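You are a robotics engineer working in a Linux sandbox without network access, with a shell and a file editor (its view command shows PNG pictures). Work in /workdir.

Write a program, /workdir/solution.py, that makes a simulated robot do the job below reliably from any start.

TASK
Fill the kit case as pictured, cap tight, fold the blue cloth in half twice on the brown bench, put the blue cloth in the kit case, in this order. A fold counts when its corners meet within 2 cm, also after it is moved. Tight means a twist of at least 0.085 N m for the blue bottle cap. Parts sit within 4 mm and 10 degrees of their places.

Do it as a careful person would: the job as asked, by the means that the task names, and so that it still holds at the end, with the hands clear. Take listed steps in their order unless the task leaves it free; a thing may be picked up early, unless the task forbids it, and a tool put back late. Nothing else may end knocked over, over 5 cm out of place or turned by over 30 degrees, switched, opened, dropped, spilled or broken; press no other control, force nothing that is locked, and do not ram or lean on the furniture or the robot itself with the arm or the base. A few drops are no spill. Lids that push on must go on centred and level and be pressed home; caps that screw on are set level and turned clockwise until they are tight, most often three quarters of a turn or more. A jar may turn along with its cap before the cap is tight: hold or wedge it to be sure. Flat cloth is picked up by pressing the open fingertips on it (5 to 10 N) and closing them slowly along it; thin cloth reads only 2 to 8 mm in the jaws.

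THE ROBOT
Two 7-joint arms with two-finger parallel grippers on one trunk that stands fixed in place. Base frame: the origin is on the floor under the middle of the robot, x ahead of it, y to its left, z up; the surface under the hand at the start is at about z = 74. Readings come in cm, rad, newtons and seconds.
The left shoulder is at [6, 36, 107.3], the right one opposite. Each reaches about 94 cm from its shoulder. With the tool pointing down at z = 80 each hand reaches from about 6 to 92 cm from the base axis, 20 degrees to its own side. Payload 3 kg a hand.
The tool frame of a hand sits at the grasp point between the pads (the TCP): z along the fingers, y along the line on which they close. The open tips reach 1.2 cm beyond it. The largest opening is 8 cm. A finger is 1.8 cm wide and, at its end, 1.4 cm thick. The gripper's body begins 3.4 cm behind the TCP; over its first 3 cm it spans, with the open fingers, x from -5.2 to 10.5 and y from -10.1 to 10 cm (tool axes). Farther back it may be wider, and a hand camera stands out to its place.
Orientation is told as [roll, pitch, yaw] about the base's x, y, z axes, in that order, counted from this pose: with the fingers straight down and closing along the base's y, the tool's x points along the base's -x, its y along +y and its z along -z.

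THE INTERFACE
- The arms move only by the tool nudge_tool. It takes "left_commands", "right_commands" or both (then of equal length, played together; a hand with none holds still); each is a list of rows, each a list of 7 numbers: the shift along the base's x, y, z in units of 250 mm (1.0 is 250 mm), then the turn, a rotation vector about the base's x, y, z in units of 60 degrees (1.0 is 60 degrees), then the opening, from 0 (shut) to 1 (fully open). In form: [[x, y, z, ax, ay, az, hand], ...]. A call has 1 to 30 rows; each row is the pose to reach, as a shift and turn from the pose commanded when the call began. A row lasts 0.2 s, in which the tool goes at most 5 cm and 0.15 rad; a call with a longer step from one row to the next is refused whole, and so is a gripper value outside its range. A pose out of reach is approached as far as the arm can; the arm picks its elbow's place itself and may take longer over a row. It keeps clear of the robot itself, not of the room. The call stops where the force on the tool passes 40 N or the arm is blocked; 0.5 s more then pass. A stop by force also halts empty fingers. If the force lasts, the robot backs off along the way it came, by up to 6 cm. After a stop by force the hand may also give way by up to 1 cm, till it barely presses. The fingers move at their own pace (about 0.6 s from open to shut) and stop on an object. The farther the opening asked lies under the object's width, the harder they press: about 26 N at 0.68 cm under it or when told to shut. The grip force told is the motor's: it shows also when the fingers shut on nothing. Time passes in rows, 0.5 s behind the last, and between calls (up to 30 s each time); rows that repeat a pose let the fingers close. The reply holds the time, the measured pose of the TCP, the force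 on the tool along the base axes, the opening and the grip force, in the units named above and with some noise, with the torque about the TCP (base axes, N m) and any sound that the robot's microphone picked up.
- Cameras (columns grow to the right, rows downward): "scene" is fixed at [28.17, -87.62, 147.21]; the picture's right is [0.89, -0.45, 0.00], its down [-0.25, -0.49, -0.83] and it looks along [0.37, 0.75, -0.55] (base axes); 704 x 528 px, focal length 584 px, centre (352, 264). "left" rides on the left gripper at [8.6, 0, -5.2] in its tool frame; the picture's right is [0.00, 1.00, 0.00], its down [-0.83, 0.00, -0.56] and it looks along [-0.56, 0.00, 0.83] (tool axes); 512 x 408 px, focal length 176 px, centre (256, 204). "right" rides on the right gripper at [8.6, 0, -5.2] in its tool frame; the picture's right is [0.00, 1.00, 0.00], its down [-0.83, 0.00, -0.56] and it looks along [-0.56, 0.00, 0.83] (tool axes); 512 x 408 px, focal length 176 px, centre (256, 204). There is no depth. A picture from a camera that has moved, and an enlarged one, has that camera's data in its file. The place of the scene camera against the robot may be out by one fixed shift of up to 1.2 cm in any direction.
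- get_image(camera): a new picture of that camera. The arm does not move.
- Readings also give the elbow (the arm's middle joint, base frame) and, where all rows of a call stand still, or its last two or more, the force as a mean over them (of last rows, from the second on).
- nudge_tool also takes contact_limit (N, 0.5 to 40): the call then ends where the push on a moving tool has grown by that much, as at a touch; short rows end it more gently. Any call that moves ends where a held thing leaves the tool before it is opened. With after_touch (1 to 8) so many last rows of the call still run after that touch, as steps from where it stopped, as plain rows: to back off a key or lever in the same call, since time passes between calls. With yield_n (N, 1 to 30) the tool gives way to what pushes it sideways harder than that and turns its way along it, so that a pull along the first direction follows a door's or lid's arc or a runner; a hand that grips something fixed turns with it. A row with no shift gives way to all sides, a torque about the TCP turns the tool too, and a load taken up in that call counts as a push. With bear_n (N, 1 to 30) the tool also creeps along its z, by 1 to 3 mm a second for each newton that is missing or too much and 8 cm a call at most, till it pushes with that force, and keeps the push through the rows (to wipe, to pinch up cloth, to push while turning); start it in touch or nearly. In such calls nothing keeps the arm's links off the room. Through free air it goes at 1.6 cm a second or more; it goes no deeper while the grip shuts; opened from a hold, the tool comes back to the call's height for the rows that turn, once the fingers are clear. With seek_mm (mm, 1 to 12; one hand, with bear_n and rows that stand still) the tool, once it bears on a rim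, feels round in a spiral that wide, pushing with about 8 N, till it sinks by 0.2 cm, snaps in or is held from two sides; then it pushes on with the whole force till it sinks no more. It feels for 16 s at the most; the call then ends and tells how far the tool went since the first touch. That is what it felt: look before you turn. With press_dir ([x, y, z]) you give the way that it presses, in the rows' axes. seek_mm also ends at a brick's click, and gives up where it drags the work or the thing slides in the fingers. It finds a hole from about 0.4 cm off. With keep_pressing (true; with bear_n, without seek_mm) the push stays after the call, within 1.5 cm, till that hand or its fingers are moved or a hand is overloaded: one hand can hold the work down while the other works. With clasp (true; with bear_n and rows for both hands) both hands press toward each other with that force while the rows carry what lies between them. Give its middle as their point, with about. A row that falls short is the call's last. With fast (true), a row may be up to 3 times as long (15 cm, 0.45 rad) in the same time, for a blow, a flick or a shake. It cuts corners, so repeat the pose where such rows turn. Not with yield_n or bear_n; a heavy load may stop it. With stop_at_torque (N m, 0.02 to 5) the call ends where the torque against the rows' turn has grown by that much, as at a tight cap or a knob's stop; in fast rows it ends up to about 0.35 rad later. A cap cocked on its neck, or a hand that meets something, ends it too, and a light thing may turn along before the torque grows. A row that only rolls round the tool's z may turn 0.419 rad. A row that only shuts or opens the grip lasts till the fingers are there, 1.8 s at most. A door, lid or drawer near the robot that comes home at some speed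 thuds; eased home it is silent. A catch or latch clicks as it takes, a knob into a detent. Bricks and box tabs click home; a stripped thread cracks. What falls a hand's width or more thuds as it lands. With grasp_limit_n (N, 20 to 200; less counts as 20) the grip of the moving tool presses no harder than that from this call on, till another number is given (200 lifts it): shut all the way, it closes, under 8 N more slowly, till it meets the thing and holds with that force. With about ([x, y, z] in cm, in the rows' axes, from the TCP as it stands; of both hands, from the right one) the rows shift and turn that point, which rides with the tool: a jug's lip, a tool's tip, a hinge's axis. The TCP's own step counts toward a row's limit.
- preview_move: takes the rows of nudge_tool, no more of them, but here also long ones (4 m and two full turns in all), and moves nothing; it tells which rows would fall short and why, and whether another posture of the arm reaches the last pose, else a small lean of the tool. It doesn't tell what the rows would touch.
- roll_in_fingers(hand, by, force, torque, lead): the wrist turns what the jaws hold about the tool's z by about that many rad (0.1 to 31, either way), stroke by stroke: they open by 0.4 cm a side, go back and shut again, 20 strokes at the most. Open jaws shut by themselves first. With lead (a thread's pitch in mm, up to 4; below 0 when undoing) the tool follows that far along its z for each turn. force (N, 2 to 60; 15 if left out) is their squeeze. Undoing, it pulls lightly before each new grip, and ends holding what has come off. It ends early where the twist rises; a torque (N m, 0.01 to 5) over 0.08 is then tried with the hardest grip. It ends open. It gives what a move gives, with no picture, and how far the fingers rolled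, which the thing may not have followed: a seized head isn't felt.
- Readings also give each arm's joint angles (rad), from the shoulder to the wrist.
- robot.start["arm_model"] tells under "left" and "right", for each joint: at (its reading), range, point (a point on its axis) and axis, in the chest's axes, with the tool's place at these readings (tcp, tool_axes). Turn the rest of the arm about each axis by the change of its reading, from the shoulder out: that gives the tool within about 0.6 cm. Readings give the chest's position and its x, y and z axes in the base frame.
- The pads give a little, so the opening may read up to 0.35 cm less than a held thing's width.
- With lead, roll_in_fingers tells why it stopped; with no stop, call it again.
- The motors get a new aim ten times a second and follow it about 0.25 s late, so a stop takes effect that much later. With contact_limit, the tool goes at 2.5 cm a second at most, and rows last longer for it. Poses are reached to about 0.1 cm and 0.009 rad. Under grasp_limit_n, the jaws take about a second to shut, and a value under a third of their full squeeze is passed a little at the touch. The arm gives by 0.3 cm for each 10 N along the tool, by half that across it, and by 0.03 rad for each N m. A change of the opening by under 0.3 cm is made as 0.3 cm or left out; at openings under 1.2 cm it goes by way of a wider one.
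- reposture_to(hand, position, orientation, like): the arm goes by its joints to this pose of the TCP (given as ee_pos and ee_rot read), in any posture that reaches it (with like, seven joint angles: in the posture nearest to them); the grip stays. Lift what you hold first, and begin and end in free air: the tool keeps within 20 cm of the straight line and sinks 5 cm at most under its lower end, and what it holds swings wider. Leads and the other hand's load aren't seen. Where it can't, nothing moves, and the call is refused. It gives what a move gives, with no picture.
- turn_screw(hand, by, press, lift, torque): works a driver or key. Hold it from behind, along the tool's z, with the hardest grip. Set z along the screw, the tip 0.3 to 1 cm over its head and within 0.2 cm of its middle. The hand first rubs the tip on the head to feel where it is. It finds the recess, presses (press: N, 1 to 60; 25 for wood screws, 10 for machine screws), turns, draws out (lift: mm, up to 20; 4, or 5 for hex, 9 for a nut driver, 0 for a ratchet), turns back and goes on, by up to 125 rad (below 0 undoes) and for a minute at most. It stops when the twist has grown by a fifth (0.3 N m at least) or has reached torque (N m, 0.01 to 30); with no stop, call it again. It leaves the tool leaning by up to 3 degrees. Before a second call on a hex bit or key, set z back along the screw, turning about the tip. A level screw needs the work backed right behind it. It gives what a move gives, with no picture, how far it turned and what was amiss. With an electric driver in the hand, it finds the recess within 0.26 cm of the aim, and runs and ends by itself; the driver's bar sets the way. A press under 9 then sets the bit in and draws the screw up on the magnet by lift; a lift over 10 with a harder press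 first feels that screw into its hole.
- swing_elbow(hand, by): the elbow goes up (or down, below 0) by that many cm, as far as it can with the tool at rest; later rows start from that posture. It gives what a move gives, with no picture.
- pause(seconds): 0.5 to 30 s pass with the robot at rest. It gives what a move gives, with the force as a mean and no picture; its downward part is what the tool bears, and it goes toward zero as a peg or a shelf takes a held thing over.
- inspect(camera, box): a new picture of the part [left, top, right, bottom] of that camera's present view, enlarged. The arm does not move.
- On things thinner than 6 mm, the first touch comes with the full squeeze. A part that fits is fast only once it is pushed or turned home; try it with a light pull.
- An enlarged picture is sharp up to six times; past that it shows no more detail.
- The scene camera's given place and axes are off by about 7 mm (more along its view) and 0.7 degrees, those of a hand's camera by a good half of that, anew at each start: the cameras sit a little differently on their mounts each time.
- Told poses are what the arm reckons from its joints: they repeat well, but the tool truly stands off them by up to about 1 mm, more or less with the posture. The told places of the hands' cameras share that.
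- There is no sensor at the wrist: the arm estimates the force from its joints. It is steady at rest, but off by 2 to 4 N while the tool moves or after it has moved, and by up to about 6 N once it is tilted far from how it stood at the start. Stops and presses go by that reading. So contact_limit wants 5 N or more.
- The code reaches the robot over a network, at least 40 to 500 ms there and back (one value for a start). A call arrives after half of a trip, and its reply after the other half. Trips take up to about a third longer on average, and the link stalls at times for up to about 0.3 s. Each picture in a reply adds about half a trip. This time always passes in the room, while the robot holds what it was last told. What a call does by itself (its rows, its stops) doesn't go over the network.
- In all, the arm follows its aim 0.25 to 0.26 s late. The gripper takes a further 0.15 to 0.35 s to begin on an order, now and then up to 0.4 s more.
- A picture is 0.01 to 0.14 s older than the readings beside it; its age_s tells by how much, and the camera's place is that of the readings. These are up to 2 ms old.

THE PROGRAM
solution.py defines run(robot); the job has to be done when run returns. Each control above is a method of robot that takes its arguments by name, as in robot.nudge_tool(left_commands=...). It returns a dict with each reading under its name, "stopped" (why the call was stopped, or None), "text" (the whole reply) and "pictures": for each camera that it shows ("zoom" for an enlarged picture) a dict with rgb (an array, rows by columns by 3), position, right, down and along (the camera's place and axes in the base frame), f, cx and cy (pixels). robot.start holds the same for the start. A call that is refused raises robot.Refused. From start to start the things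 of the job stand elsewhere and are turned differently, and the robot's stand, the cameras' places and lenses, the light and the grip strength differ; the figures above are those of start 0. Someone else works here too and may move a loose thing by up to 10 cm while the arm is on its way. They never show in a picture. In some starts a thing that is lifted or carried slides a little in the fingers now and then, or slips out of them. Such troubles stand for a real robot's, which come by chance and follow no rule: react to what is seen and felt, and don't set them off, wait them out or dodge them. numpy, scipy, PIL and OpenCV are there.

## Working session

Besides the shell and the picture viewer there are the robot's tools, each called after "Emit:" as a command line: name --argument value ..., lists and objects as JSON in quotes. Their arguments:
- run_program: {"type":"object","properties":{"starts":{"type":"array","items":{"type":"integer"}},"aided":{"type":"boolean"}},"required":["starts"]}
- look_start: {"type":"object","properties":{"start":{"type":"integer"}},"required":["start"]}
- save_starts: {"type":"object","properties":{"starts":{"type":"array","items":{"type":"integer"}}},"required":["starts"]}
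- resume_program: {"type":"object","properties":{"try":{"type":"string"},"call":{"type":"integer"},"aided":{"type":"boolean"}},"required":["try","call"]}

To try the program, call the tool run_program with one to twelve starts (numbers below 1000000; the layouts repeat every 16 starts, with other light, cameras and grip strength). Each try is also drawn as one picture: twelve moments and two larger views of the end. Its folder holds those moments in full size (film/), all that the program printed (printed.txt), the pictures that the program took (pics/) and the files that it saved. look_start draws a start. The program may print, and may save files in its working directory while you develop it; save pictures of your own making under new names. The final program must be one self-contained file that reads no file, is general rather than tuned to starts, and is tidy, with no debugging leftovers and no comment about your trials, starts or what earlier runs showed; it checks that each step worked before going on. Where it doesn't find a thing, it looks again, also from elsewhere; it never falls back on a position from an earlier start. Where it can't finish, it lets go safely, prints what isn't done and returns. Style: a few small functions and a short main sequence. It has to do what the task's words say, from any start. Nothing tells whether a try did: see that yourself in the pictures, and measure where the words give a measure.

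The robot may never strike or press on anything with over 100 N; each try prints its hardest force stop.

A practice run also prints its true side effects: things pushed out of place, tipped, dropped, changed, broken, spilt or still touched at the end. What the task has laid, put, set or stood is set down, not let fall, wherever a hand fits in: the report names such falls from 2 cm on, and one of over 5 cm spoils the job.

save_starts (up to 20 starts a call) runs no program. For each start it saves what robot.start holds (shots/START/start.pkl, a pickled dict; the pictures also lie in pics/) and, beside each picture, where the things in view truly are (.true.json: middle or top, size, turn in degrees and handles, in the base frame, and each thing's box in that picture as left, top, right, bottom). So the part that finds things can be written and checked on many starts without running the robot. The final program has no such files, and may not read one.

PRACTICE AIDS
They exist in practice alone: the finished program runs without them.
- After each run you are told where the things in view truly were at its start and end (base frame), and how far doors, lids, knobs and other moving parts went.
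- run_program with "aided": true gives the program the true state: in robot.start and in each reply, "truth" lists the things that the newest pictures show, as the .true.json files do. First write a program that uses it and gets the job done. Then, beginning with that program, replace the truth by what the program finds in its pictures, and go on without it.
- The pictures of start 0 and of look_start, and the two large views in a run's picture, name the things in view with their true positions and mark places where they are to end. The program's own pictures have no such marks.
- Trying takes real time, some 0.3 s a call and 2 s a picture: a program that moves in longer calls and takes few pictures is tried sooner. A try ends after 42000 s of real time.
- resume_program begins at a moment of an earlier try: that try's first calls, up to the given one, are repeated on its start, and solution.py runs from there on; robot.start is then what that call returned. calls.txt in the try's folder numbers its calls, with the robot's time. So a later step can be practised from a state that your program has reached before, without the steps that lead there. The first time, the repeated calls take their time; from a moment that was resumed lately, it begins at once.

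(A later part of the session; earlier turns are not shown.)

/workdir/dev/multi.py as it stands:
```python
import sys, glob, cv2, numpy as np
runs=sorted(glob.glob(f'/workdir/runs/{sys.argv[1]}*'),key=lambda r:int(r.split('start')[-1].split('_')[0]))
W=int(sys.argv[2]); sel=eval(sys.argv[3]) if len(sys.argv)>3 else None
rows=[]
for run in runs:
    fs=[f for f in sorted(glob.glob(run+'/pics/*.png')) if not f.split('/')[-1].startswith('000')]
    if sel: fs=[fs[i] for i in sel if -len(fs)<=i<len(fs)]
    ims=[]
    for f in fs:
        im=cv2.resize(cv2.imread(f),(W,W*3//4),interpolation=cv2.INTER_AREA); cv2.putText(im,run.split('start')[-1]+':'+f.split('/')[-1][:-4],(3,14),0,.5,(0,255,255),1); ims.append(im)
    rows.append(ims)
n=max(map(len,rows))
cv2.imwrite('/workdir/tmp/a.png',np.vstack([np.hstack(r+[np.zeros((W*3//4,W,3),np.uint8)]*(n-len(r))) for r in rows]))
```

Emit:
run_program --starts '[0,16,32,48,64,80]' --aided true

```text
start 0: the program ran to its end; ended at 86 s after 37 calls; force stops 0; side effects: none; picture: runs/011_start0/film.png
truly, at the start (base frame, cm): silver dip bottle middle [71.6, 45.4, 77.6], turned 162.0 degrees; red polish pot middle [42.6, 40.7, 76.1], turned 57.0 degrees; round brush middle [70.7, 36.8, 79.2], turned 89.0 degrees; blue bottle cap middle [42.3, 31.1, 74.8], turned 29.0 degrees; white pot lid middle [52.6, 33.1, 74.5], turned 79.0 degrees; blue cloth middle [51.8, 6.5, 74.0], its own corners [[35.5, 21.6, 74.1], [36.8, -8.7, 74.1], [67.1, -8.0, 74.1], [65.9, 22.2, 74.1]], 100% lying open; brown bench top [64.0, 8.0, 74.0], turned -90.0 degrees; kit case top [46.0, -22.0, 74.4], turned -90.0 degrees; brush block middle [70.7, 36.8, 75.2], turned -91.0 degrees; kit case middle [49.0, -22.0, 75.5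], turned -90.0 degrees
truly, at the end (base frame, cm): silver dip bottle middle [71.6, 45.4, 77.6], turned 162.0 degrees; red polish pot middle [42.6, 40.7, 76.1], turned 57.0 degrees; round brush middle [70.7, 36.8, 79.2], turned 89.0 degrees; blue bottle cap middle [42.3, 31.1, 74.8], turned 29.0 degrees; white pot lid middle [52.6, 33.1, 74.5], turned 79.0 degrees; blue cloth middle [48.1, -21.4, 75.2], its own corners [[39.4, -15.8, 74.8], [42.8, -14.6, 74.5], [43.0, -13.0, 74.5], [40.2, -15.5, 74.5]], 27% lying open; brown bench top [64.0, 8.0, 74.0], turned -90.0 degrees; kit case top [46.0, -22.0, 74.4], turned -90.0 degrees; kit case middle [49.0, -22.0, 75.5], turned -90.0 degrees; care kit leaflet middle [84.4, -3.9, 87.3], turned -85.0 degrees

start 16: the program ran to its end; ended at 85 s after 37 calls; force stops 0; side effects: none; picture: runs/011_start16/film.png
truly, at the start (base frame, cm): silver dip bottle middle [71.6, 45.4, 77.6], turned 162.0 degrees; red polish pot middle [42.6, 40.7, 76.1], turned 57.0 degrees; round brush middle [70.7, 36.8, 79.2], turned 89.0 degrees; blue bottle cap middle [42.3, 31.1, 74.8], turned 29.0 degrees; white pot lid middle [52.6, 33.1, 74.5], turned 79.0 degrees; blue cloth middle [51.8, 6.5, 74.0], its own corners [[35.5, 21.6, 74.1], [36.8, -8.7, 74.1], [67.1, -8.0, 74.1], [65.9, 22.2, 74.1]], 100% lying open; brown bench top [64.0, 8.0, 74.0], turned -90.0 degrees; kit case top [46.0, -22.0, 74.4], turned -90.0 degrees; care kit leaflet middle [84.4, -3.9, 87.3], turned -85.0 degrees; kit case middle [49.0, -22.0, 75.5], turned -90.0 degrees; brush block middle [70.7, 36.8, 75.2], turned -91.0 degrees
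truly, at the end (base frame, cm): silver dip bottle middle [71.6, 45.4, 77.6], turned 162.0 degrees; red polish pot middle [42.6, 40.7, 76.1], turned 57.0 degrees; round brush middle [70.7, 36.8, 79.2], turned 89.0 degrees; blue bottle cap middle [42.3, 31.1, 74.8], turned 29.0 degrees; white pot lid middle [52.6, 33.1, 74.5], turned 79.0 degrees; blue cloth middle [45.9, -19.2, 76.1], its own corners [[40.2, -15.7, 77.2], [43.1, -11.6, 74.5], [44.3, -13.7, 74.5], [41.5, -15.1, 78.5]], 19% lying open; brown bench top [64.0, 8.0, 74.0], turned -90.0 degrees; kit case top [46.0, -22.0, 74.4], turned -90.0 degrees; kit case middle [49.0, -22.0, 75.5], turned -90.0 degrees; care kit leaflet middle [84.4, -3.9, 87.3], turned -85.0 degrees

start 32: the program ran to its end; ended at 90 s after 37 calls; force stops 0; side effects: none; picture: runs/011_start32/film.png
truly, at the start (base frame, cm): silver dip bottle middle [71.6, 45.4, 77.6], turned 162.0 degrees; red polish pot middle [42.6, 40.7, 76.1], turned 57.0 degrees; round brush middle [70.7, 36.8, 79.2], turned 89.0 degrees; blue bottle cap middle [42.3, 31.1, 74.8], turned 29.0 degrees; white pot lid middle [52.6, 33.1, 74.5], turned 79.0 degrees; blue cloth middle [51.8, 6.5, 74.0], its own corners [[35.5, 21.6, 74.1], [36.8, -8.7, 74.1], [67.1, -8.0, 74.1], [65.9, 22.2, 74.1]], 100% lying open; brown bench top [64.0, 8.0, 74.0], turned -90.0 degrees; kit case top [46.0, -22.0, 74.4], turned -90.0 degrees; brush block middle [70.7, 36.8, 75.2], turned -91.0 degrees; kit case middle [49.0, -22.0, 75.5], turned -90.0 degrees
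truly, at the end (base frame, cm): silver dip bottle middle [71.6, 45.4, 77.6], turned 162.0 degrees; red polish pot middle [42.6, 40.7, 76.1], turned 57.0 degrees; round brush middle [70.7, 36.8, 79.2], turned 89.0 degrees; blue bottle cap middle [42.3, 31.1, 74.8], turned 29.0 degrees; white pot lid middle [52.6, 33.1, 74.5], turned 79.0 degrees; blue cloth middle [47.3, -18.2, 75.9], its own corners [[40.2, -16.8, 76.7], [44.5, -16.2, 74.7], [41.4, -19.4, 74.8], [41.7, -14.9, 77.9]], 22% lying open; brown bench top [64.0, 8.0, 74.0], turned -90.0 degrees; kit case top [46.0, -22.0, 74.4], turned -90.0 degrees; kit case middle [49.0, -22.0, 75.5], turned -90.0 degrees; care kit leaflet middle [84.4, -3.9, 87.3], turned -85.0 degrees

start 48: the program ran to its end; ended at 99 s after 39 calls; force stops 0; side effects: none; picture: runs/011_start48/film.png
truly, at the start (base frame, cm): silver dip bottle middle [71.6, 45.4, 77.6], turned 162.0 degrees; red polish pot middle [42.6, 40.7, 76.1], turned 57.0 degrees; round brush middle [70.7, 36.8, 79.2], turned 89.0 degrees; blue bottle cap middle [42.3, 31.1, 74.8], turned 29.0 degrees; white pot lid middle [52.6, 33.1, 74.5], turned 79.0 degrees; blue cloth middle [51.8, 6.5, 74.0], its own corners [[35.5, 21.6, 74.1], [36.8, -8.7, 74.1], [67.1, -8.0, 74.1], [65.9, 22.2, 74.1]], 100% lying open; brown bench top [64.0, 8.0, 74.0], turned -90.0 degrees; kit case top [46.0, -22.0, 74.4], turned -90.0 degrees; care kit leaflet middle [84.4, -3.9, 87.3], turned -85.0 degrees; brush block middle [70.7, 36.8, 75.2], turned -91.0 degrees; kit case middle [49.0, -22.0, 75.5], turned -90.0 degrees
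truly, at the end (base frame, cm): silver dip bottle middle [71.6, 45.4, 77.6], turned 162.0 degrees; red polish pot middle [42.6, 40.7, 76.1], turned 57.0 degrees; round brush middle [70.7, 36.8, 79.2], turned 89.0 degrees; blue bottle cap middle [42.3, 31.1, 74.8], turned 29.0 degrees; white pot lid middle [52.6, 33.1, 74.5], turned 79.0 degrees; blue cloth middle [46.3, -23.0, 75.4], its own corners [[41.1, -13.4, 74.5], [41.1, -22.5, 74.5], [43.7, -15.7, 74.5], [47.6, -23.3, 74.9]], 26% lying open; brown bench top [64.0, 8.0, 74.0], turned -90.0 degrees; kit case top [46.0, -22.0, 74.4], turned -90.0 degrees; kit case middle [49.0, -22.0, 75.5], turned -90.0 degrees; care kit leaflet middle [84.4, -3.9, 87.3], turned -85.0 degrees

start 64: the program ran to its end; ended at 18 s after 5 calls; force stops 0; side effects: silver cloth is still touched; picture: runs/011_start64/film.png
truly, at the start (base frame, cm): silver dip bottle middle [71.6, 45.4, 77.6], turned 162.0 degrees; red polish pot middle [42.6, 40.7, 76.1], turned 57.0 degrees; round brush middle [70.7, 36.8, 79.2], turned 89.0 degrees; blue bottle cap middle [42.3, 31.1, 74.8], turned 29.0 degrees; white pot lid middle [52.6, 33.1, 74.5], turned 79.0 degrees; blue cloth middle [51.8, 6.5, 74.0], its own corners [[35.5, 21.6, 74.1], [36.8, -8.7, 74.1], [67.1, -8.0, 74.1], [65.9, 22.2, 74.1]], 100% lying open; brown bench top [64.0, 8.0, 74.0], turned -90.0 degrees; kit case top [46.0, -22.0, 74.4], turned -90.0 degrees; kit case middle [49.0, -22.0, 75.5], turned -90.0 degrees; care kit leaflet middle [84.4, -3.9, 87.3], turned -85.0 degrees; brush block middle [70.7, 36.8, 75.2], turned -91.0 degrees
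truly, at the end (base frame, cm): silver dip bottle middle [71.6, 45.4, 77.6], turned 162.0 degrees; red polish pot middle [42.6, 40.7, 76.1], turned 57.0 degrees; round brush middle [70.7, 36.8, 79.2], turned 89.0 degrees; blue bottle cap middle [42.3, 31.1, 74.8], turned 29.0 degrees; white pot lid middle [52.6, 33.1, 74.5], turned 79.0 degrees; blue cloth middle [56.9, -5.8, 85.5], its own corners [[61.0, -4.8, 79.3], [63.0, -7.6, 102.8], [61.0, -11.2, 76.0], [45.1, 1.2, 74.1]], 26% lying open; brown bench top [64.0, 8.0, 74.0], turned -90.0 degrees; kit case top [46.0, -22.0, 74.4], turned -90.0 degrees; care kit leaflet middle [84.4, -3.9, 87.3], turned -85.0 degrees; kit case middle [49.0, -22.0, 75.5], turned -90.0 degrees

start 80: the program ran to its end; ended at 98 s after 39 calls; force stops 0; side effects: none; picture: runs/011_start80/film.png
truly, at the start (base frame, cm): silver dip bottle middle [71.6, 45.4, 77.6], turned 162.0 degrees; red polish pot middle [42.6, 40.7, 76.1], turned 57.0 degrees; round brush middle [70.7, 36.8, 79.2], turned 89.0 degrees; blue bottle cap middle [42.3, 31.1, 74.8], turned 29.0 degrees; white pot lid middle [52.6, 33.1, 74.5], turned 79.0 degrees; blue cloth middle [51.8, 6.5, 74.0], its own corners [[35.5, 21.6, 74.1], [36.8, -8.7, 74.1], [67.1, -8.0, 74.1], [65.9, 22.2, 74.1]], 100% lying open; brown bench top [64.0, 8.0, 74.0], turned -90.0 degrees; kit case top [46.0, -22.0, 74.4], turned -90.0 degrees; brush block middle [70.7, 36.8, 75.2], turned -91.0 degrees; care kit leaflet middle [84.4, -3.9, 87.3], turned -85.0 degrees; kit case middle [49.0, -22.0, 75.5], turned -90.0 degrees
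truly, at the end (base frame, cm): silver dip bottle middle [71.6, 45.4, 77.6], turned 162.0 degrees; red polish pot middle [42.6, 40.7, 76.1], turned 57.0 degrees; round brush middle [70.7, 36.8, 79.2], turned 89.0 degrees; blue bottle cap middle [42.3, 31.1, 74.8], turned 29.0 degrees; white pot lid middle [52.6, 33.1, 74.5], turned 79.0 degrees; blue cloth middle [45.6, -23.6, 75.5], its own corners [[39.4, -14.1, 74.5], [44.5, -22.5, 74.5], [41.7, -14.1, 74.5], [41.1, -14.4, 74.5]], 26% lying open; brown bench top [64.0, 8.0, 74.0], turned -90.0 degrees; kit case top [46.0, -22.0, 74.4], turned -90.0 degrees; kit case middle [49.0, -22.0, 75.5], turned -90.0 degrees; care kit leaflet middle [84.4, -3.9, 87.3], turned -85.0 degrees
```

```bash
cd /workdir && python3 dev/multi.py 011 195 [2,3,4,6,7,8,9,10]; cat runs/011*/log.txt
```

```text
variant (1.5, 5.5, 14, 0)
fold1 28.9,-5.1,0.1 58.3,-5.3,0.1 58.9,-4.8,0.1 28.7,-4.4,0.1 top 75.9 0.52 spread 30.2
touch 0.15
shut 45.9 r [33.6, 2.01, 75.38] F[-1.5, 0.3, 5.2] w0.26 g6.6  
hang 20.4,-2.9,29.7 26.9,-0.7,1.5 25.7,-2.3,0.3 19.9,0.1,26.6 top 104.6 0.09 spread 29.9
half 43.6,-2.7,10.8 27.1,-2.5,-2.3 26.5,-2.5,-3.5 43.4,-0.3,7.1 top 85.6 0.36 spread 22.3
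fold2 27.6,-5.6,0.4 27.3,-2.6,-2.5 26.9,-2.5,-3.9 27.3,-5.6,-0.3 top 77.1 0.26 spread 5.3
touch 0.23
shut 70.3 r [30.52, 0.82, 75.51] F[1.1, 0.8, 1.3] w0.91 g0.3 stopped in row 16 (right hand): the held thing left the tool; the commanded pose is now th 
hang 39.2,-34.0,18.4 43.0,-33.8,17.3 42.8,-32.9,16.7 40.1,-33.4,18.7 top 96.6 0.11 spread 4.1
end 39.4,-15.8,0.8 42.8,-14.6,0.5 43.0,-13.0,0.5 40.2,-15.5,0.5 top 78.0 0.27 spread 4.6
variant (2.5, 5.5, 14, 0)
fold1 28.9,-5.5,0.1 58.3,-4.0,0.2 58.1,-5.0,0.1 27.8,-4.7,0.1 top 75.9 0.53 spread 30.5
touch 0.08
shut 45.7 r [32.59, 2.21, 75.33] F[-1.2, 1.4, 3.9] w0.25 g25.0  
hang 28.5,-2.9,30.0 24.8,1.9,1.3 25.5,-0.2,0.0 27.9,-2.1,29.7 top 104.2 0.07 spread 30.3
half 48.9,-4.2,10.4 26.1,3.9,-2.8 25.8,2.8,-4.7 48.2,-3.2,9.6 top 85.9 0.26 spread 28.5
fold2 28.2,2.6,1.3 27.5,2.6,-4.3 27.9,0.9,-5.9 28.2,3.0,1.1 top 77.6 0.2 spread 7.4
touch 0.43
shut 69.4 r [31.92, 7.84, 75.66] F[-2.4, 1.3, 7.4] w0.46 g24.4  
hang 40.3,-34.4,21.9 43.0,-30.1,15.9 44.6,-30.1,14.5 41.6,-34.4,22.5 top 96.5 0.12 spread 9.6
end 40.2,-15.7,3.2 43.1,-11.6,0.5 44.3,-13.7,0.5 41.5,-15.1,4.5 top 79.4 0.19 spread 5.7
variant (2.0, 6.5, 14, 0)
fold1 28.8,-4.5,0.2 58.4,-3.7,0.2 58.5,-4.7,0.1 28.3,-4.3,0.1 top 75.8 0.53 spread 30.2
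touch 0.08
shut 46.1 r [34.09, 2.64, 75.37] F[-1.7, 1.5, 4.8] w0.27 g35.2  
hang 19.3,-2.6,26.2 22.0,5.5,2.0 24.0,0.3,-0.9 19.6,-2.4,27.2 top 103.6 0.1 spread 28.6
half 42.3,-3.3,8.0 27.4,6.0,0.2 28.7,0.6,-5.5 43.2,-3.0,8.3 top 84.8 0.29 spread 20.3
fold2 30.5,2.6,0.4 26.7,5.2,-0.5 28.8,-1.2,-4.9 29.1,3.3,1.3 top 78.9 0.25 spread 8.0
touch 0.32
shut 73.3 r [34.28, 6.35, 75.57] F[-2.1, 1.1, 6.6] w0.49 g38.8  
hang 40.0,-35.3,18.7 44.4,-34.6,15.5 42.0,-30.9,10.6 41.5,-34.3,20.5 top 95.8 0.12 spread 10.5
end 40.2,-16.8,2.7 44.5,-16.2,0.7 41.4,-19.4,0.8 41.7,-14.9,3.9 top 79.0 0.22 spread 5.5
variant (-3, 5.5, 0, 2)
fold1 33.6,-5.0,0.1 63.2,-4.5,0.2 63.4,-4.8,0.1 33.1,-4.5,0.1 top 75.8 0.52 spread 30.3
touch 0.15
shut 50.4 r [37.79, 2.41, 75.38] F[-1.9, 0.0, 4.8] w0.34 g2.9  
hang 20.9,-3.8,28.6 23.6,1.0,1.1 22.2,3.7,-1.1 19.5,2.9,20.9 top 104.3 0.09 spread 30.7
half 48.4,-3.4,10.3 30.8,0.3,1.1 28.3,4.3,0.1 47.4,2.0,2.2 top 85.5 0.38 spread 23.8
fold2 29.2,1.3,0.1 30.8,-0.2,0.3 28.3,4.2,0.1 39.1,8.1,0.4 top 77.2 0.26 spread 12.0
touch 0.31
shut 82.0 r [34.03, 5.76, 75.51] F[-0.1, -1.1, 4.2] w0.4 g7.1  
hang 42.1,-30.3,17.8 41.7,-23.3,0.8 44.9,-34.2,17.7 47.5,-36.2,11.9 top 94.5 0.14 spread 20.4
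end 41.1,-13.4,0.5 41.1,-22.5,0.5 43.7,-15.7,0.5 47.6,-23.3,0.9 top 79.8 0.26 spread 11.8
variant (-3, 5.5, 0, 3)
variant (-3, 6.5, 0, 2)
fold1 33.6,-5.0,0.2 63.0,-4.8,0.2 63.4,-5.0,0.1 33.1,-4.7,0.1 top 75.8 0.53 spread 30.3
touch 0.21
shut 49.9 r [38.86, 2.23, 75.4] F[-1.8, 0.7, 4.8] w0.74 g21.3  
hang 27.8,-2.8,26.4 22.3,-2.4,1.3 22.0,-2.4,-0.7 25.8,-3.8,25.2 top 102.7 0.11 spread 27.7
half 55.1,-3.4,7.7 30.9,-2.9,1.0 28.1,-1.1,0.0 52.1,-4.2,7.3 top 83.9 0.41 spread 28.2
fold2 28.4,-1.2,0.1 31.0,-3.1,0.9 28.1,-1.1,0.1 29.1,-1.1,0.2 top 76.9 0.27 spread 3.6
touch 0.29
shut 80.8 r [34.55, 5.33, 75.48] F[-2.4, -1.2, 5.4] w0.3 g34.3  
hang 39.4,-31.9,17.6 43.0,-23.4,2.5 44.5,-30.7,16.8 41.9,-32.0,16.5 top 93.9 0.13 spread 17.7
end 39.4,-14.1,0.5 44.5,-22.5,0.5 41.7,-14.1,0.5 41.1,-14.4,0.5 top 80.3 0.26 spread 9.8
```

View /workdir/tmp/a.png

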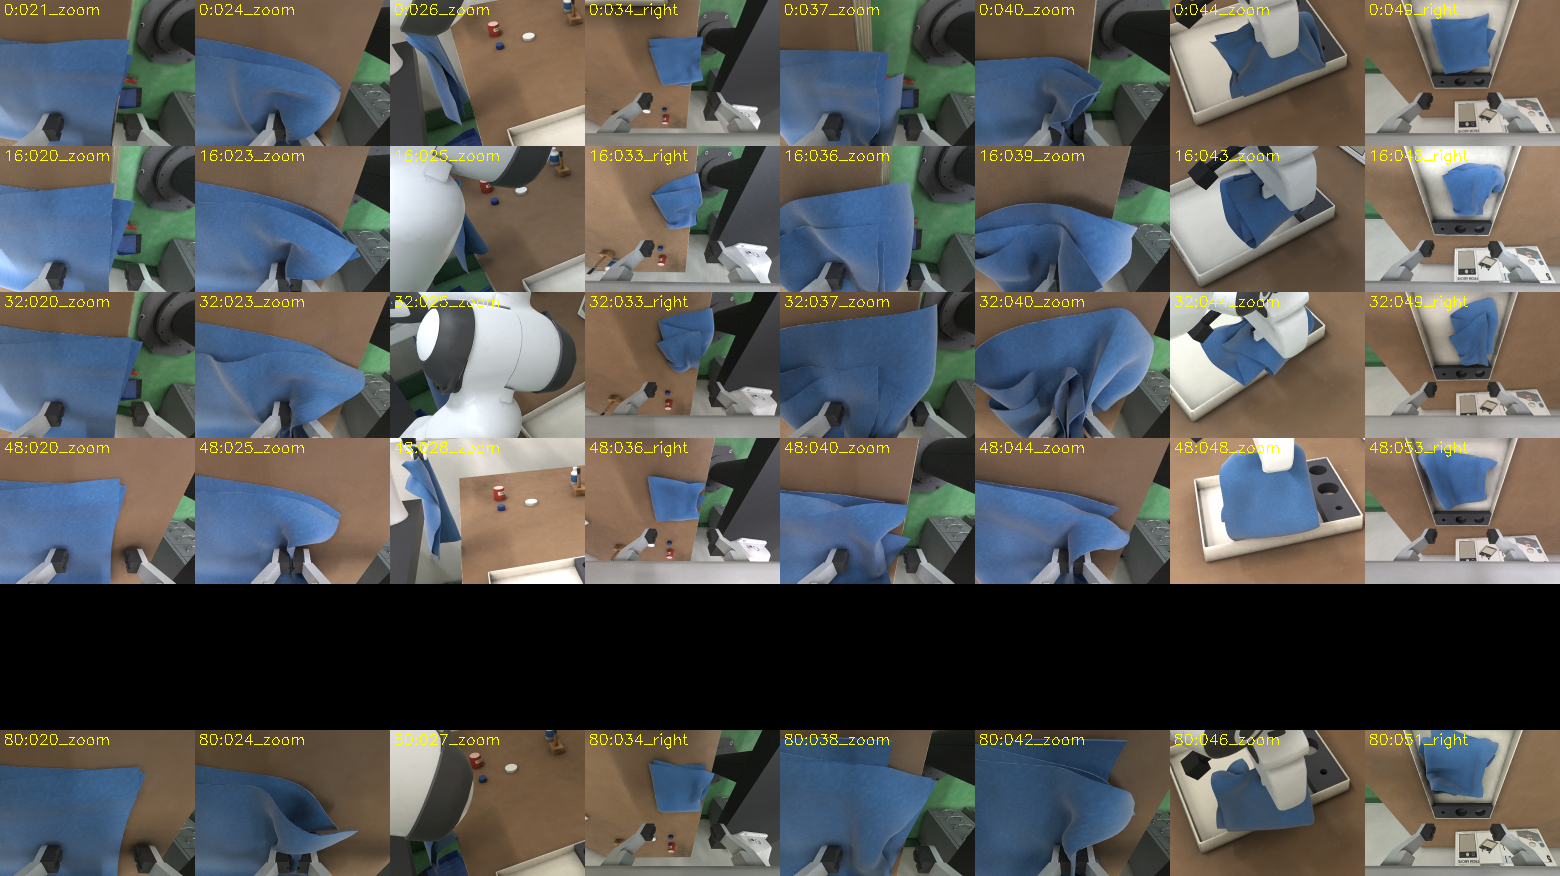

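```bash
cd /workdir; ls; ls dev; cat dev/lib0.py; cat dev/e3.py
```

```text
dev
pics
runs
shots
solution.py
start0
tmp
e1.py
e2.py
e3.py
e_head.py
lib0.py
multi.py
sheet.py
import time, json
import numpy as np, cv2
from scipy.spatial.transform import Rotation as Rot

DOWN = Rot.from_matrix(np.diag([-1., 1., -1.]))
UP = np.array([0., 0., 1.])
def facing(yaw, lean=0.):
    return Rot.from_euler('yz', [lean, yaw], degrees=True) * DOWN
def P(xy, z): return np.array([xy[0], xy[1], z], float)

class Rig:
    def __init__(s, robot):
        s.robot, s.state = robot, robot.start
        s.opening = {h: (0. if s.state[h+'_finger_force'] > 5 else s.state[h+'_width']) for h in ('left', 'right')}
        s.truth = {}
        s.note(robot.start)
    def note(s, r):
        for t in r.get('truth') or []:
            if 'centre' in t: s.truth[t['name']] = t
    def call(s, name, **kw):
        r = getattr(s.robot, name)(**kw)
        if 'left_ee_pos' in r: s.state = r
        s.note(r)
        return r
    def pos(s, h): return np.array(s.state[h+'_ee_pos'])
    def rot(s, h): return Rot.from_euler('xyz', s.state[h+'_ee_rot']) * DOWN
    def force(s, h): return np.array(s.state[h+'_contact_force'])
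    def move(s, paths, step=4.5, turn=0.14, hold=0, rows=1, **opt):
        tracks = {h: [(s.pos(h), s.rot(h), s.opening[h])] for h in paths}
        for i in range(len(next(iter(paths.values())))):
            goals = {h: tuple(a if b is None else b for a, b in zip(tracks[h][-1], paths[h][i])) for h in paths}
            n = rows
            for h, (p, r, o) in goals.items():
                p0, r0, _ = tracks[h][-1]
                n = max(n, np.linalg.norm(p-p0)/step, (r*r0.inv()).magnitude()/turn)
            n = int(np.ceil(n))
            for h, (p, r, o) in goals.items():
                p0, r0, o0 = tracks[h][-1]
                rv = (r*r0.inv()).as_rotvec()
                tracks[h] += [(p0+(p-p0)*k/n, Rot.from_rotvec(rv*k/n)*r0, o0+(o-o0)*k/n) for k in range(1, n+1)]
        for h in tracks: tracks[h] += [tracks[h][-1]]*hold
        N = len(next(iter(tracks.values())))
        for a in range(0, N-1, 30):
            cmd = {}
            for h, t in tracks.items():
                p0, r0, _ = t[a]
                cmd[h+'_commands'] = [[*map(float, (p-p0)/25), *map(float, (r*r0.inv()).as_rotvec()/(np.pi/3)), float(np.clip(o/8, 0, 1))] for p, r, o in t[a+1:a+31]]
                s.opening[h] = t[min(a+30, N-1)][2]
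            r = s.call('nudge_tool', **cmd, **opt)
            if r['stopped']: break
        return r
    def go(s, h, p=None, r=None, o=None, **opt):
        return s.move({h: [(p, r, o)]}, **opt)
    def show(s, tag, hands=('left', 'right')):
        r = s.state
        known = ('_ee_', '_contact', '_moment', '_width', '_finger', '_joint', '_elbow', 'chest', 'clock', 'joints allow', 'stopped', 'stops so', '_mean')
        extra = [l for l in r['text'].split('\n') if not any(k in l.split(':')[0] for k in known)]
        print(tag, r['clock'], ' | '.join(f"{h[0]} {r[h+'_ee_pos']} F{r[h+'_contact_force']} w{r[h+'_width']} g{r[h+'_finger_force']}" for h in hands), (r['stopped'] or '')[:90], extra or '')
    def zoom(s, cam, point, half):
        c = s.robot.start['pictures'].get(cam) if cam == 'scene' else None
        if c is None:
            if not hasattr(s, 'sc'): s.sc = s.call('get_image', camera='scene')['pictures']['scene']
            c = s.sc
        d = np.asarray(point)-c['position']; z = d@c['along']
        u, v, w = c['cx']+c['f']*(d@c['right'])/z, c['cy']+c['f']*(d@c['down'])/z, max(59, c['f']*half/z)
        return s.call('inspect', camera=cam, box=[int(max(0,u-w)), int(max(0,v-.75*w)), int(min(704,u+w)), int(min(528,v+.75*w))])

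import os, builtins
VAR = int(os.getcwd().split('start')[-1].split('_')[0])//16
_log = open('log.txt', 'w')
def print(*a): builtins.print(*a, file=_log, flush=True)
X, Y = np.array([1., 0]), np.array([0, 1.])
def run(robot):
    g = Rig(robot)
    C = lambda k='own_corners': np.array(g.truth['blue cloth'][k])[:, :2]
    Z = lambda h: g.call('inspect', camera=h, box=[96,60,416,315])
    def T(tag):
        t = g.truth['blue cloth']; c = np.array(t['own_corners'])
        print(tag, ' '.join('%.1f,%.1f,%.1f' % tuple(p-(0,0,74)) for p in c), 'top', t['top_z'], t['lies_open'], 'spread %.1f' % max(np.linalg.norm(p-q) for p in c for q in c))
    w, O2, th, strokes = VARS[VAR]
    print('variant', VARS[VAR])
    case = np.array(g.truth['kit case']['centre'][:2]); E = case[0]-19
    e, O = -0.4, 4.5
    nl, nr, fr, fl = C()
    v = (nl-nr)/np.linalg.norm(nl-nr); u = np.array([v[1], -v[0]])
    y = np.degrees(np.arctan2(u[1], u[0]))
    R = facing(y-90); s = 2.5
    a = {'left': nl+(e+O/2)*u-s*v, 'right': nr+(e+O/2)*u+s*v}
    g.move({h: [(P(a[h], 95), R, O), (P(a[h], 76.), R, O)] for h in a})
    g.move({h: [(P(a[h], 75.27), R, O)] for h in a}, step=.15, hold=1)
    a1 = {h: a[h]+u*O/2+(-.1 if h=='left' else .1)*v for h in a}
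    g.move({h: [(g.pos(h)+P(u*O/2, 0), None, 0)] for h in a}, rows=10, hold=3)
    L = 27.2; half = np.linalg.norm(a1['left']-a1['right'])/2; m0 = (a1['left']+a1['right'])/2
    def pair(pts, o=0, **kw):
        g.move({h: [(P(m+sg*half*np.array([-np.sin(np.radians(yy)), np.cos(np.radians(yy))]), 75.3+z), Rot.from_euler('yz', [t, yy], degrees=True)*facing(-90), o) for m, z, yy, t in pts] for h, sg in (('left', 1), ('right', -1))}, **kw)
    m1 = np.array([E-w+15.15, case[1]+15])
    pair([(m0,3,y,0), (m0+4*u,15,y,0), (m0+2*u,L+1.5,y,0)]+[(m0+2*u+(m1-m0-2*u)*k/12, L+1.5, y+(90-y)*k/12, 0) for k in range(1,13)], step=2.5, hold=3)
    if min(g.state[h+'_width'] for h in a) < .12: return
    pair([(m1+2*Y,L,90,0), (m1+11*Y,L-4,90,0), (m1+25*Y,L-18,90,0)], step=2)
    g.call('get_image', camera='left'); c = C()
    H, ahead = 3., 5.5
    d = c[2]-c[3]; yy = 90+np.degrees(np.arctan2(d[1], d[0])); m2 = (c[2]+c[3])/2+ahead*Y
    pair([(m2+x*Y, z, yy, 30) for x, z in [(8,7.5),(3,5),(0,H)]], step=1.5)
    pair([(m2-3*Y, H, yy, 30)], o=6, rows=2, hold=2)
    pair([(m2-3*Y, 10, yy, 0)], o=6, step=2)
    g.move({'left': [(P((30,45),100), facing(0), 8), (None,)*3], 'right': [(P(m2+3*Y+5*X, 95), facing(0), 6), (P((E+3, m2[1]+3), 90), facing(90), 6)]})
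    h = 'right'
    g.call('get_image', camera=h); T('fold1')
    def pose(piv, t, o, inw=X):
        t = np.radians(t); i3 = P(inw, 0)
        zt = i3*np.sin(t)-UP*np.cos(t); out = -i3*np.cos(t)-UP*np.sin(t)
        return (piv-1.25*zt+out*o/2+UP*1.4*max(0, -np.sin(t)), Rot.from_rotvec(np.cross(i3, UP)*t)*facing(90), o)
    def pinch(edge, layers):
        O = O2
        piv = P(edge+X*(O-1), 74.)
        g.move({h: [pose(piv+5*UP, th, O), pose(piv+1.2*UP, th, O)]})
        p0 = pose(piv, th, O)
        g.move({h: [pose(piv-.3*UP, th, O)]}, step=.15, contact_limit=5)
        dz = g.pos(h)[2]-p0[0][2]; piv = piv+UP*(dz-.1); print('touch %.2f' % dz); Z(h)
        if strokes:
            tt = lambda o: np.degrees((layers-1)*.07/(o+1.4))
            for k in range(strokes-1):
                g.move({h: [pose(piv, tt(o)*k/(strokes-1), o) for o in np.linspace(O, 1.5, 8)]+[pose(piv, -12, 1.5)]+[pose(piv, -12, o) for o in np.linspace(1.5, O, 4)]+[pose(piv, -12, O)]*2+[pose(piv, tt(O), O)]}, turn=.07)
            g.move({h: [pose(piv, tt(max(o, 2)), o) for o in np.linspace(O, 0, 12)]}, hold=3)
        else:
            m = piv[0]-E
            g.move({h: [pose(piv, th, o) for o in np.linspace(O, m+.5, 6)]+[pose(piv, th, m+.5)]*2+[pose(piv, 1, m+.5)]+[pose(piv, 1, o) for o in np.linspace(m+.5, 0, 8)]}, hold=3, turn=.07)
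        g.show('shut', [h]); Z(h)
        return piv[:2]
    def nearend():
        k = C('corners'); k = k[np.argsort(k[:, 0])[:2]]
        return k.mean(0)
    q = pinch(nearend(), 2)
    L = 31.3-(O2-1)
    g.move({h: [(P(q+X*x, 75.3+z), facing(90), 0) for x, z in [(0,3),(2,15),(E-6-q[0],L+1)]]}, step=2.5, hold=2)
    g.zoom('scene', P(q, 88), 25); T('hang')
    if g.state[h+'_width'] < .12: return
    g.move({h: [(P((E+x, q[1]), 75.3+z), facing(90), 0) for x, z in [(5-w,L-4),(19-w,L-18)]]}, step=2)
    g.call('get_image', camera=h); T('half')
    c = C(); low = (c[1]+c[2])/2; held = (c[0]+c[3])/2
    b = np.array([low[0]+O2+.5, g.pos(h)[1]+low[1]-held[1]])
    R2 = Rot.from_euler('y', 30, degrees=True)*facing(90)
    g.move({h: [(P(b+X*x, 75.3+z), R2, 0) for x, z in [(8,7.5),(3,5.5),(0,H+1)]]}, step=1.5)
    g.move({h: [(P(b-3*X, 75.3+H+1), None, 6)]}, rows=2, hold=2)
    g.move({h: [(P(b-3*X, 82), facing(90), 6), (P(b, 88), facing(90), 8)]}, step=2)
    g.call('get_image', camera=h); T('fold2')
    q = pinch(nearend(), 4)
    L -= 15
    goal = case-(3, 0)
    g.move({h: [(P(q+X*x, 75.3+z), facing(90), 0) for x, z in [(0,3),(4,L+6)]]+[(P(goal-(0,13), 75.3+L+6), facing(0), 0)]}, step=2, hold=2)
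    g.zoom('scene', g.pos(h)-8*UP, 15); T('hang')
    g.move({h: [(P(goal+(0,x), 75.7+z), None, 0) for x, z in [(-13,L+1.5),(-8,L),(-2,L-4),(2.5,H)]]}, step=1.5)
    g.move({h: [(P(goal+(0,5.5), 75.7+H), None, 6)]}, rows=2, hold=2)
    g.move({h: [(P(goal+(0,5.5), 85), None, 6), (P(goal+(5,0), 90), None, 8)]})
    g.call('get_image', camera=h); T('end')
VARS = [(1.5, 5.5, 14, 0), (2.5, 5.5, 14, 0), (2., 6.5, 14, 0), (-3, 5.5, 0, 2), (-3, 5.5, 0, 3), (-3, 6.5, 0, 2)]
```

```bash
cd /workdir; cat dev/e_head.py; cat dev/e2.py; cat dev/sheet.py dev/multi.py; ls shots/0 shots/0/pics; cat shots/0/pics/*scene*.true.json
```

```text
def run(robot):
    g = Rig(robot); t0 = time.time()
    e, O = -0.4, 4.5
    C = lambda k='own_corners': np.array(g.truth['blue cloth'][k])[:, :2]
    nl, nr, fr, fl = C()
    u = (fl-nl)/np.linalg.norm(fl-nl); v = (nl-nr)/np.linalg.norm(nl-nr)
    y = np.degrees(np.arctan2(u[1], u[0]))
    R = {'left': facing(y-90), 'right': facing(y+90)}
    s = 2.5
    a = {'left': nl+(e+O/2)*u-s*v, 'right': nr+(e+O/2)*u+s*v}
    g.move({h: [(P(a[h], 95), R[h], O), (P(a[h], 76.), R[h], O)] for h in a})
    g.move({h: [(P(a[h], 75.27), R[h], O)] for h in a}, step=.15, hold=1)
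    Z = lambda h: g.call('inspect', camera=h, box=[128,150,384,354])
    T = lambda: print(g.truth['blue cloth']['own_corners'], g.truth['blue cloth']['top_z'], g.truth['blue cloth']['lies_open'])
    a1 = {h: a[h]+u*O/2+(-.1 if h=='left' else .1)*v for h in a}
    g.move({h: [(g.pos(h)+P(u*O/2, 0), None, 0)] for h in a}, rows=10, hold=3)
    L = 27.2
    def path(pts, **kw): g.move({h: [(P(a1[h]+u*x, 75.3+z), R[h], 0) for x, z in pts] for h in a}, **kw)
    path([(0,3),(4,15),(0,L+1),(-6,L+1)], step=2.5, hold=2); g.show('hang')
    if min(g.state[h+'_width'] for h in a) < .12: return
    path([(3,L-4),(17,L-18)], step=2)
    g.call('get_image', camera='right')
    c = C()
    H, ahead = 3., 5.7
    b = {'left': c[3]+ahead*u-(s+.1)*v, 'right': c[2]+ahead*u+(s+.1)*v}
    R2 = {h: Rot.from_rotvec(P(v,0)*np.radians(30))*R[h] for h in a}
    g.move({h: [(P(b[h]+u*x, 75.3+z), R2[h], 0) for x, z in [(8,7.5),(3,5),(0,H)]] for h in a}, step=1.5)
    g.move({h: [(P(b[h]-3*u, 75.3+H), None, 6)] for h in a}, rows=2, hold=2)
    g.move({h: [(P(b[h]-3*u, 85), R[h], 6)] for h in a}, step=2)
    g.move({'left': [(P((35,50),100), facing(0), 8)], 'right': [(P(c[3]+8*u-15*v, 95), facing(y), 6)]})
    g.call('get_image', camera='right'); T()
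    O, F, d, O3 = [(5, 5, 7, 4.5), (7, 5, 7, 6), (5, 9, 7, 4.5), (7, 9, 7, 6), (5, 7, 5, 4.5), (7, 7, 5, 6)][VAR]
    print('variant', O, F, d, O3)
    h = 'right'; R = facing(y)
    q = C().mean(0)+d*u
    g.move({h: [(P(q, 82), R, O), (P(q, 76.3), R, O)]})
    g.go(h, P(q, 75), step=.15, contact_limit=5)
    g.go(h, rows=2, bear_n=F)
    g.go(h, o=0, rows=14, hold=2, bear_n=F); g.show('shut', [h]); Z(h); T()
    L = 15.2-O/2
    g.move({h: [(P(q-v*x, 75.3+z), R, 0) for x, z in [(0,3),(0,L+2),(-16,L+2)]]}, step=2, hold=2); g.show('hang', [h])
    g.zoom('scene', g.pos(h)-8*UP, 15); T()
    g.move({h: [(P(q-v*x, 75.3+z), R, 0) for x, z in [(-14,L),(-6,L-4),(6,2),(8,1)]]}, step=1.5)
    g.call('get_image', camera=h); T()
    g.move({h: [(P(q-10*v, 76.3), None, 6), (P(q-10*v, 82), None, 6), (P(q+5*u, 88), None, 8)]}, rows=2)
    g.call('get_image', camera=h); T()
    k = C('corners'); k = k[np.argsort(k@v)[:2]]; print('crease', k.tolist())
    O = O3
    q = k.mean(0)+v*(O/2-1)
    g.move({h: [(P(q, 82), R, O), (P(q, 76.5), R, O)]})
    g.go(h, P(q, 75), step=.15, contact_limit=5)
    z = g.pos(h)[2]-.08; Z(h)
    g.move({h: [(P(q, z), R, O)]+[(P(q+v*O/2*k/10, z), R, O*(1-k/10)) for k in range(1, 11)]}, hold=3); g.show('shut', [h])
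    Z(h); q = q+v*O/2
    goal = np.array(g.truth['kit case']['centre'][:2])-(3, 0)
    g.move({h: [(P(q-v, 80), None, 0), (P((goal[0]-1, goal[1]+6), 80), facing(0), 0), (P(goal-(0,5), 77.5), None, 0)]}, step=1.5); g.show('in', [h])
    g.move({h: [(P(goal-(0,5), 77.5), None, 5), (P(goal-(0,5), 85), None, 5), (P(goal+(5,0), 90), None, 8)]}, rows=3)
    g.call('get_image', camera=h); T()
import sys, glob, cv2, numpy as np
run=sorted(glob.glob(f'/workdir/runs/{sys.argv[1]}*'))[-1]
pat=sys.argv[2] if len(sys.argv)>2 else ''
cols=int(sys.argv[3]) if len(sys.argv)>3 else 3
W=int(sys.argv[4]) if len(sys.argv)>4 else 1400//cols
fs=sorted(glob.glob(run+'/pics/*.png'))
if '-' in pat:
    a,b=map(int,pat.split('-')); fs=[f for f in fs if a<=int(f.split('/')[-1][:3])<=b]
elif ',' in pat:
    ids=[int(x) for x in pat.split(',') if x]; fs=[f for f in fs if int(f.split('/')[-1][:3]) in ids]
else: fs=[f for f in fs if pat in f.split('/')[-1] and not f.split('/')[-1].startswith('000')]
ims=[]
for f in fs:
    im=cv2.resize(cv2.imread(f),(W,W*3//4),interpolation=cv2.INTER_AREA); cv2.putText(im,f.split('/')[-1][:-4],(3,14),0,.5,(0,255,255),1); ims.append(im)
while len(ims)%cols: ims.append(np.zeros_like(ims[0]))
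cv2.imwrite('/workdir/tmp/a.png',np.vstack([np.hstack(ims[i:i+cols]) for i in range(0,len(ims),cols)]))
print(run,len(fs))
import sys, glob, cv2, numpy as np
runs=sorted(glob.glob(f'/workdir/runs/{sys.argv[1]}*'),key=lambda r:int(r.split('start')[-1].split('_')[0]))
W=int(sys.argv[2]); sel=eval(sys.argv[3]) if len(sys.argv)>3 else None
rows=[]
for run in runs:
    fs=[f for f in sorted(glob.glob(run+'/pics/*.png')) if not f.split('/')[-1].startswith('000')]
    if sel: fs=[fs[i] for i in sel if -len(fs)<=i<len(fs)]
    ims=[]
    for f in fs:
        im=cv2.resize(cv2.imread(f),(W,W*3//4),interpolation=cv2.INTER_AREA); cv2.putText(im,run.split('start')[-1]+':'+f.split('/')[-1][:-4],(3,14),0,.5,(0,255,255),1); ims.append(im)
    rows.append(ims)
n=max(map(len,rows))
cv2.imwrite('/workdir/tmp/a.png',np.vstack([np.hstack(r+[np.zeros((W*3//4,W,3),np.uint8)]*(n-len(r))) for r in rows]))
shots/0:
pics
start.pkl

shots/0/pics:
000_left.json
000_left.png
000_left.true.json
000_right.json
000_right.png
000_right.true.json
000_scene.json
000_scene.png
000_scene.true.json
{"time_s": 0.0, "things": [{"name": "silver dip bottle", "centre": [71.6, 45.4, 77.6], "size": [3.5, 3.4, 7.2], "yaw": 162.0, "tilt": 0, "foot_top_z": [74.0, 81.2], "box": [261, 169, 274, 198]}, {"name": "red polish pot", "centre": [42.6, 40.7, 76.1], "size": [4.0, 3.9, 4.3], "yaw": 57.0, "tilt": 0, "foot_top_z": [74.0, 78.3], "box": [149, 209, 169, 233]}, {"name": "round brush", "centre": [70.7, 36.8, 79.2], "size": [1.5, 1.5, 9.4], "yaw": 89.0, "tilt": 0, "foot_top_z": [74.5, 83.9], "box": [272, 173, 279, 203]}, {"name": "blue bottle cap", "centre": [42.3, 31.1, 74.8], "size": [2.5, 2.5, 1.6], "yaw": 29.0, "tilt": 0, "foot_top_z": [74.0, 75.6], "box": [161, 240, 174, 252]}, {"name": "white pot lid", "centre": [52.6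, 33.1, 74.5], "size": [4.1, 4.1, 1.0], "yaw": 79.0, "tilt": 0, "foot_top_z": [74.0, 75.0], "box": [201, 226, 219, 239]}, {"name": "blue cloth", "centre": [51.8, 6.5, 74.0], "corners": [[35.5, 21.6, 74.1], [36.8, -8.7, 74.1], [67.1, -8.0, 74.1], [65.9, 22.2, 74.1]], "top_z": 74.1, "own_corners": [[35.5, 21.6, 74.1], [36.8, -8.7, 74.1], [67.1, -8.0, 74.1], [65.9, 22.2, 74.1]], "lies_open": 1.0, "box": [145, 243, 342, 366]}, {"name": "brown bench", "top": [64.0, 8.0, 74.0], "size": [118.0, 68.0], "yaw": -90.0}, {"name": "kit case", "top": [46.0, -22.0, 74.4], "size": [20.7, 20.7], "yaw": -90.0}, {"name": "brush block", "centre": [70.7, 36.8, 75.2], "size": [5.0, 4.0, 2.5], "yaw": -91.0, "tilt": 0, "foot_top_z": [74.0, 76.5], "box": [266, 196, 288, 216]}, {"name": "kit case", "centre": [49.0, -22.0, 75.5], "size": [21.5, 27.5, 3.0], "yaw": -90.0, "tilt": 0, "foot_top_z": [74.0, 77.0], "box": [178, 321, 386, 479]}]}
```

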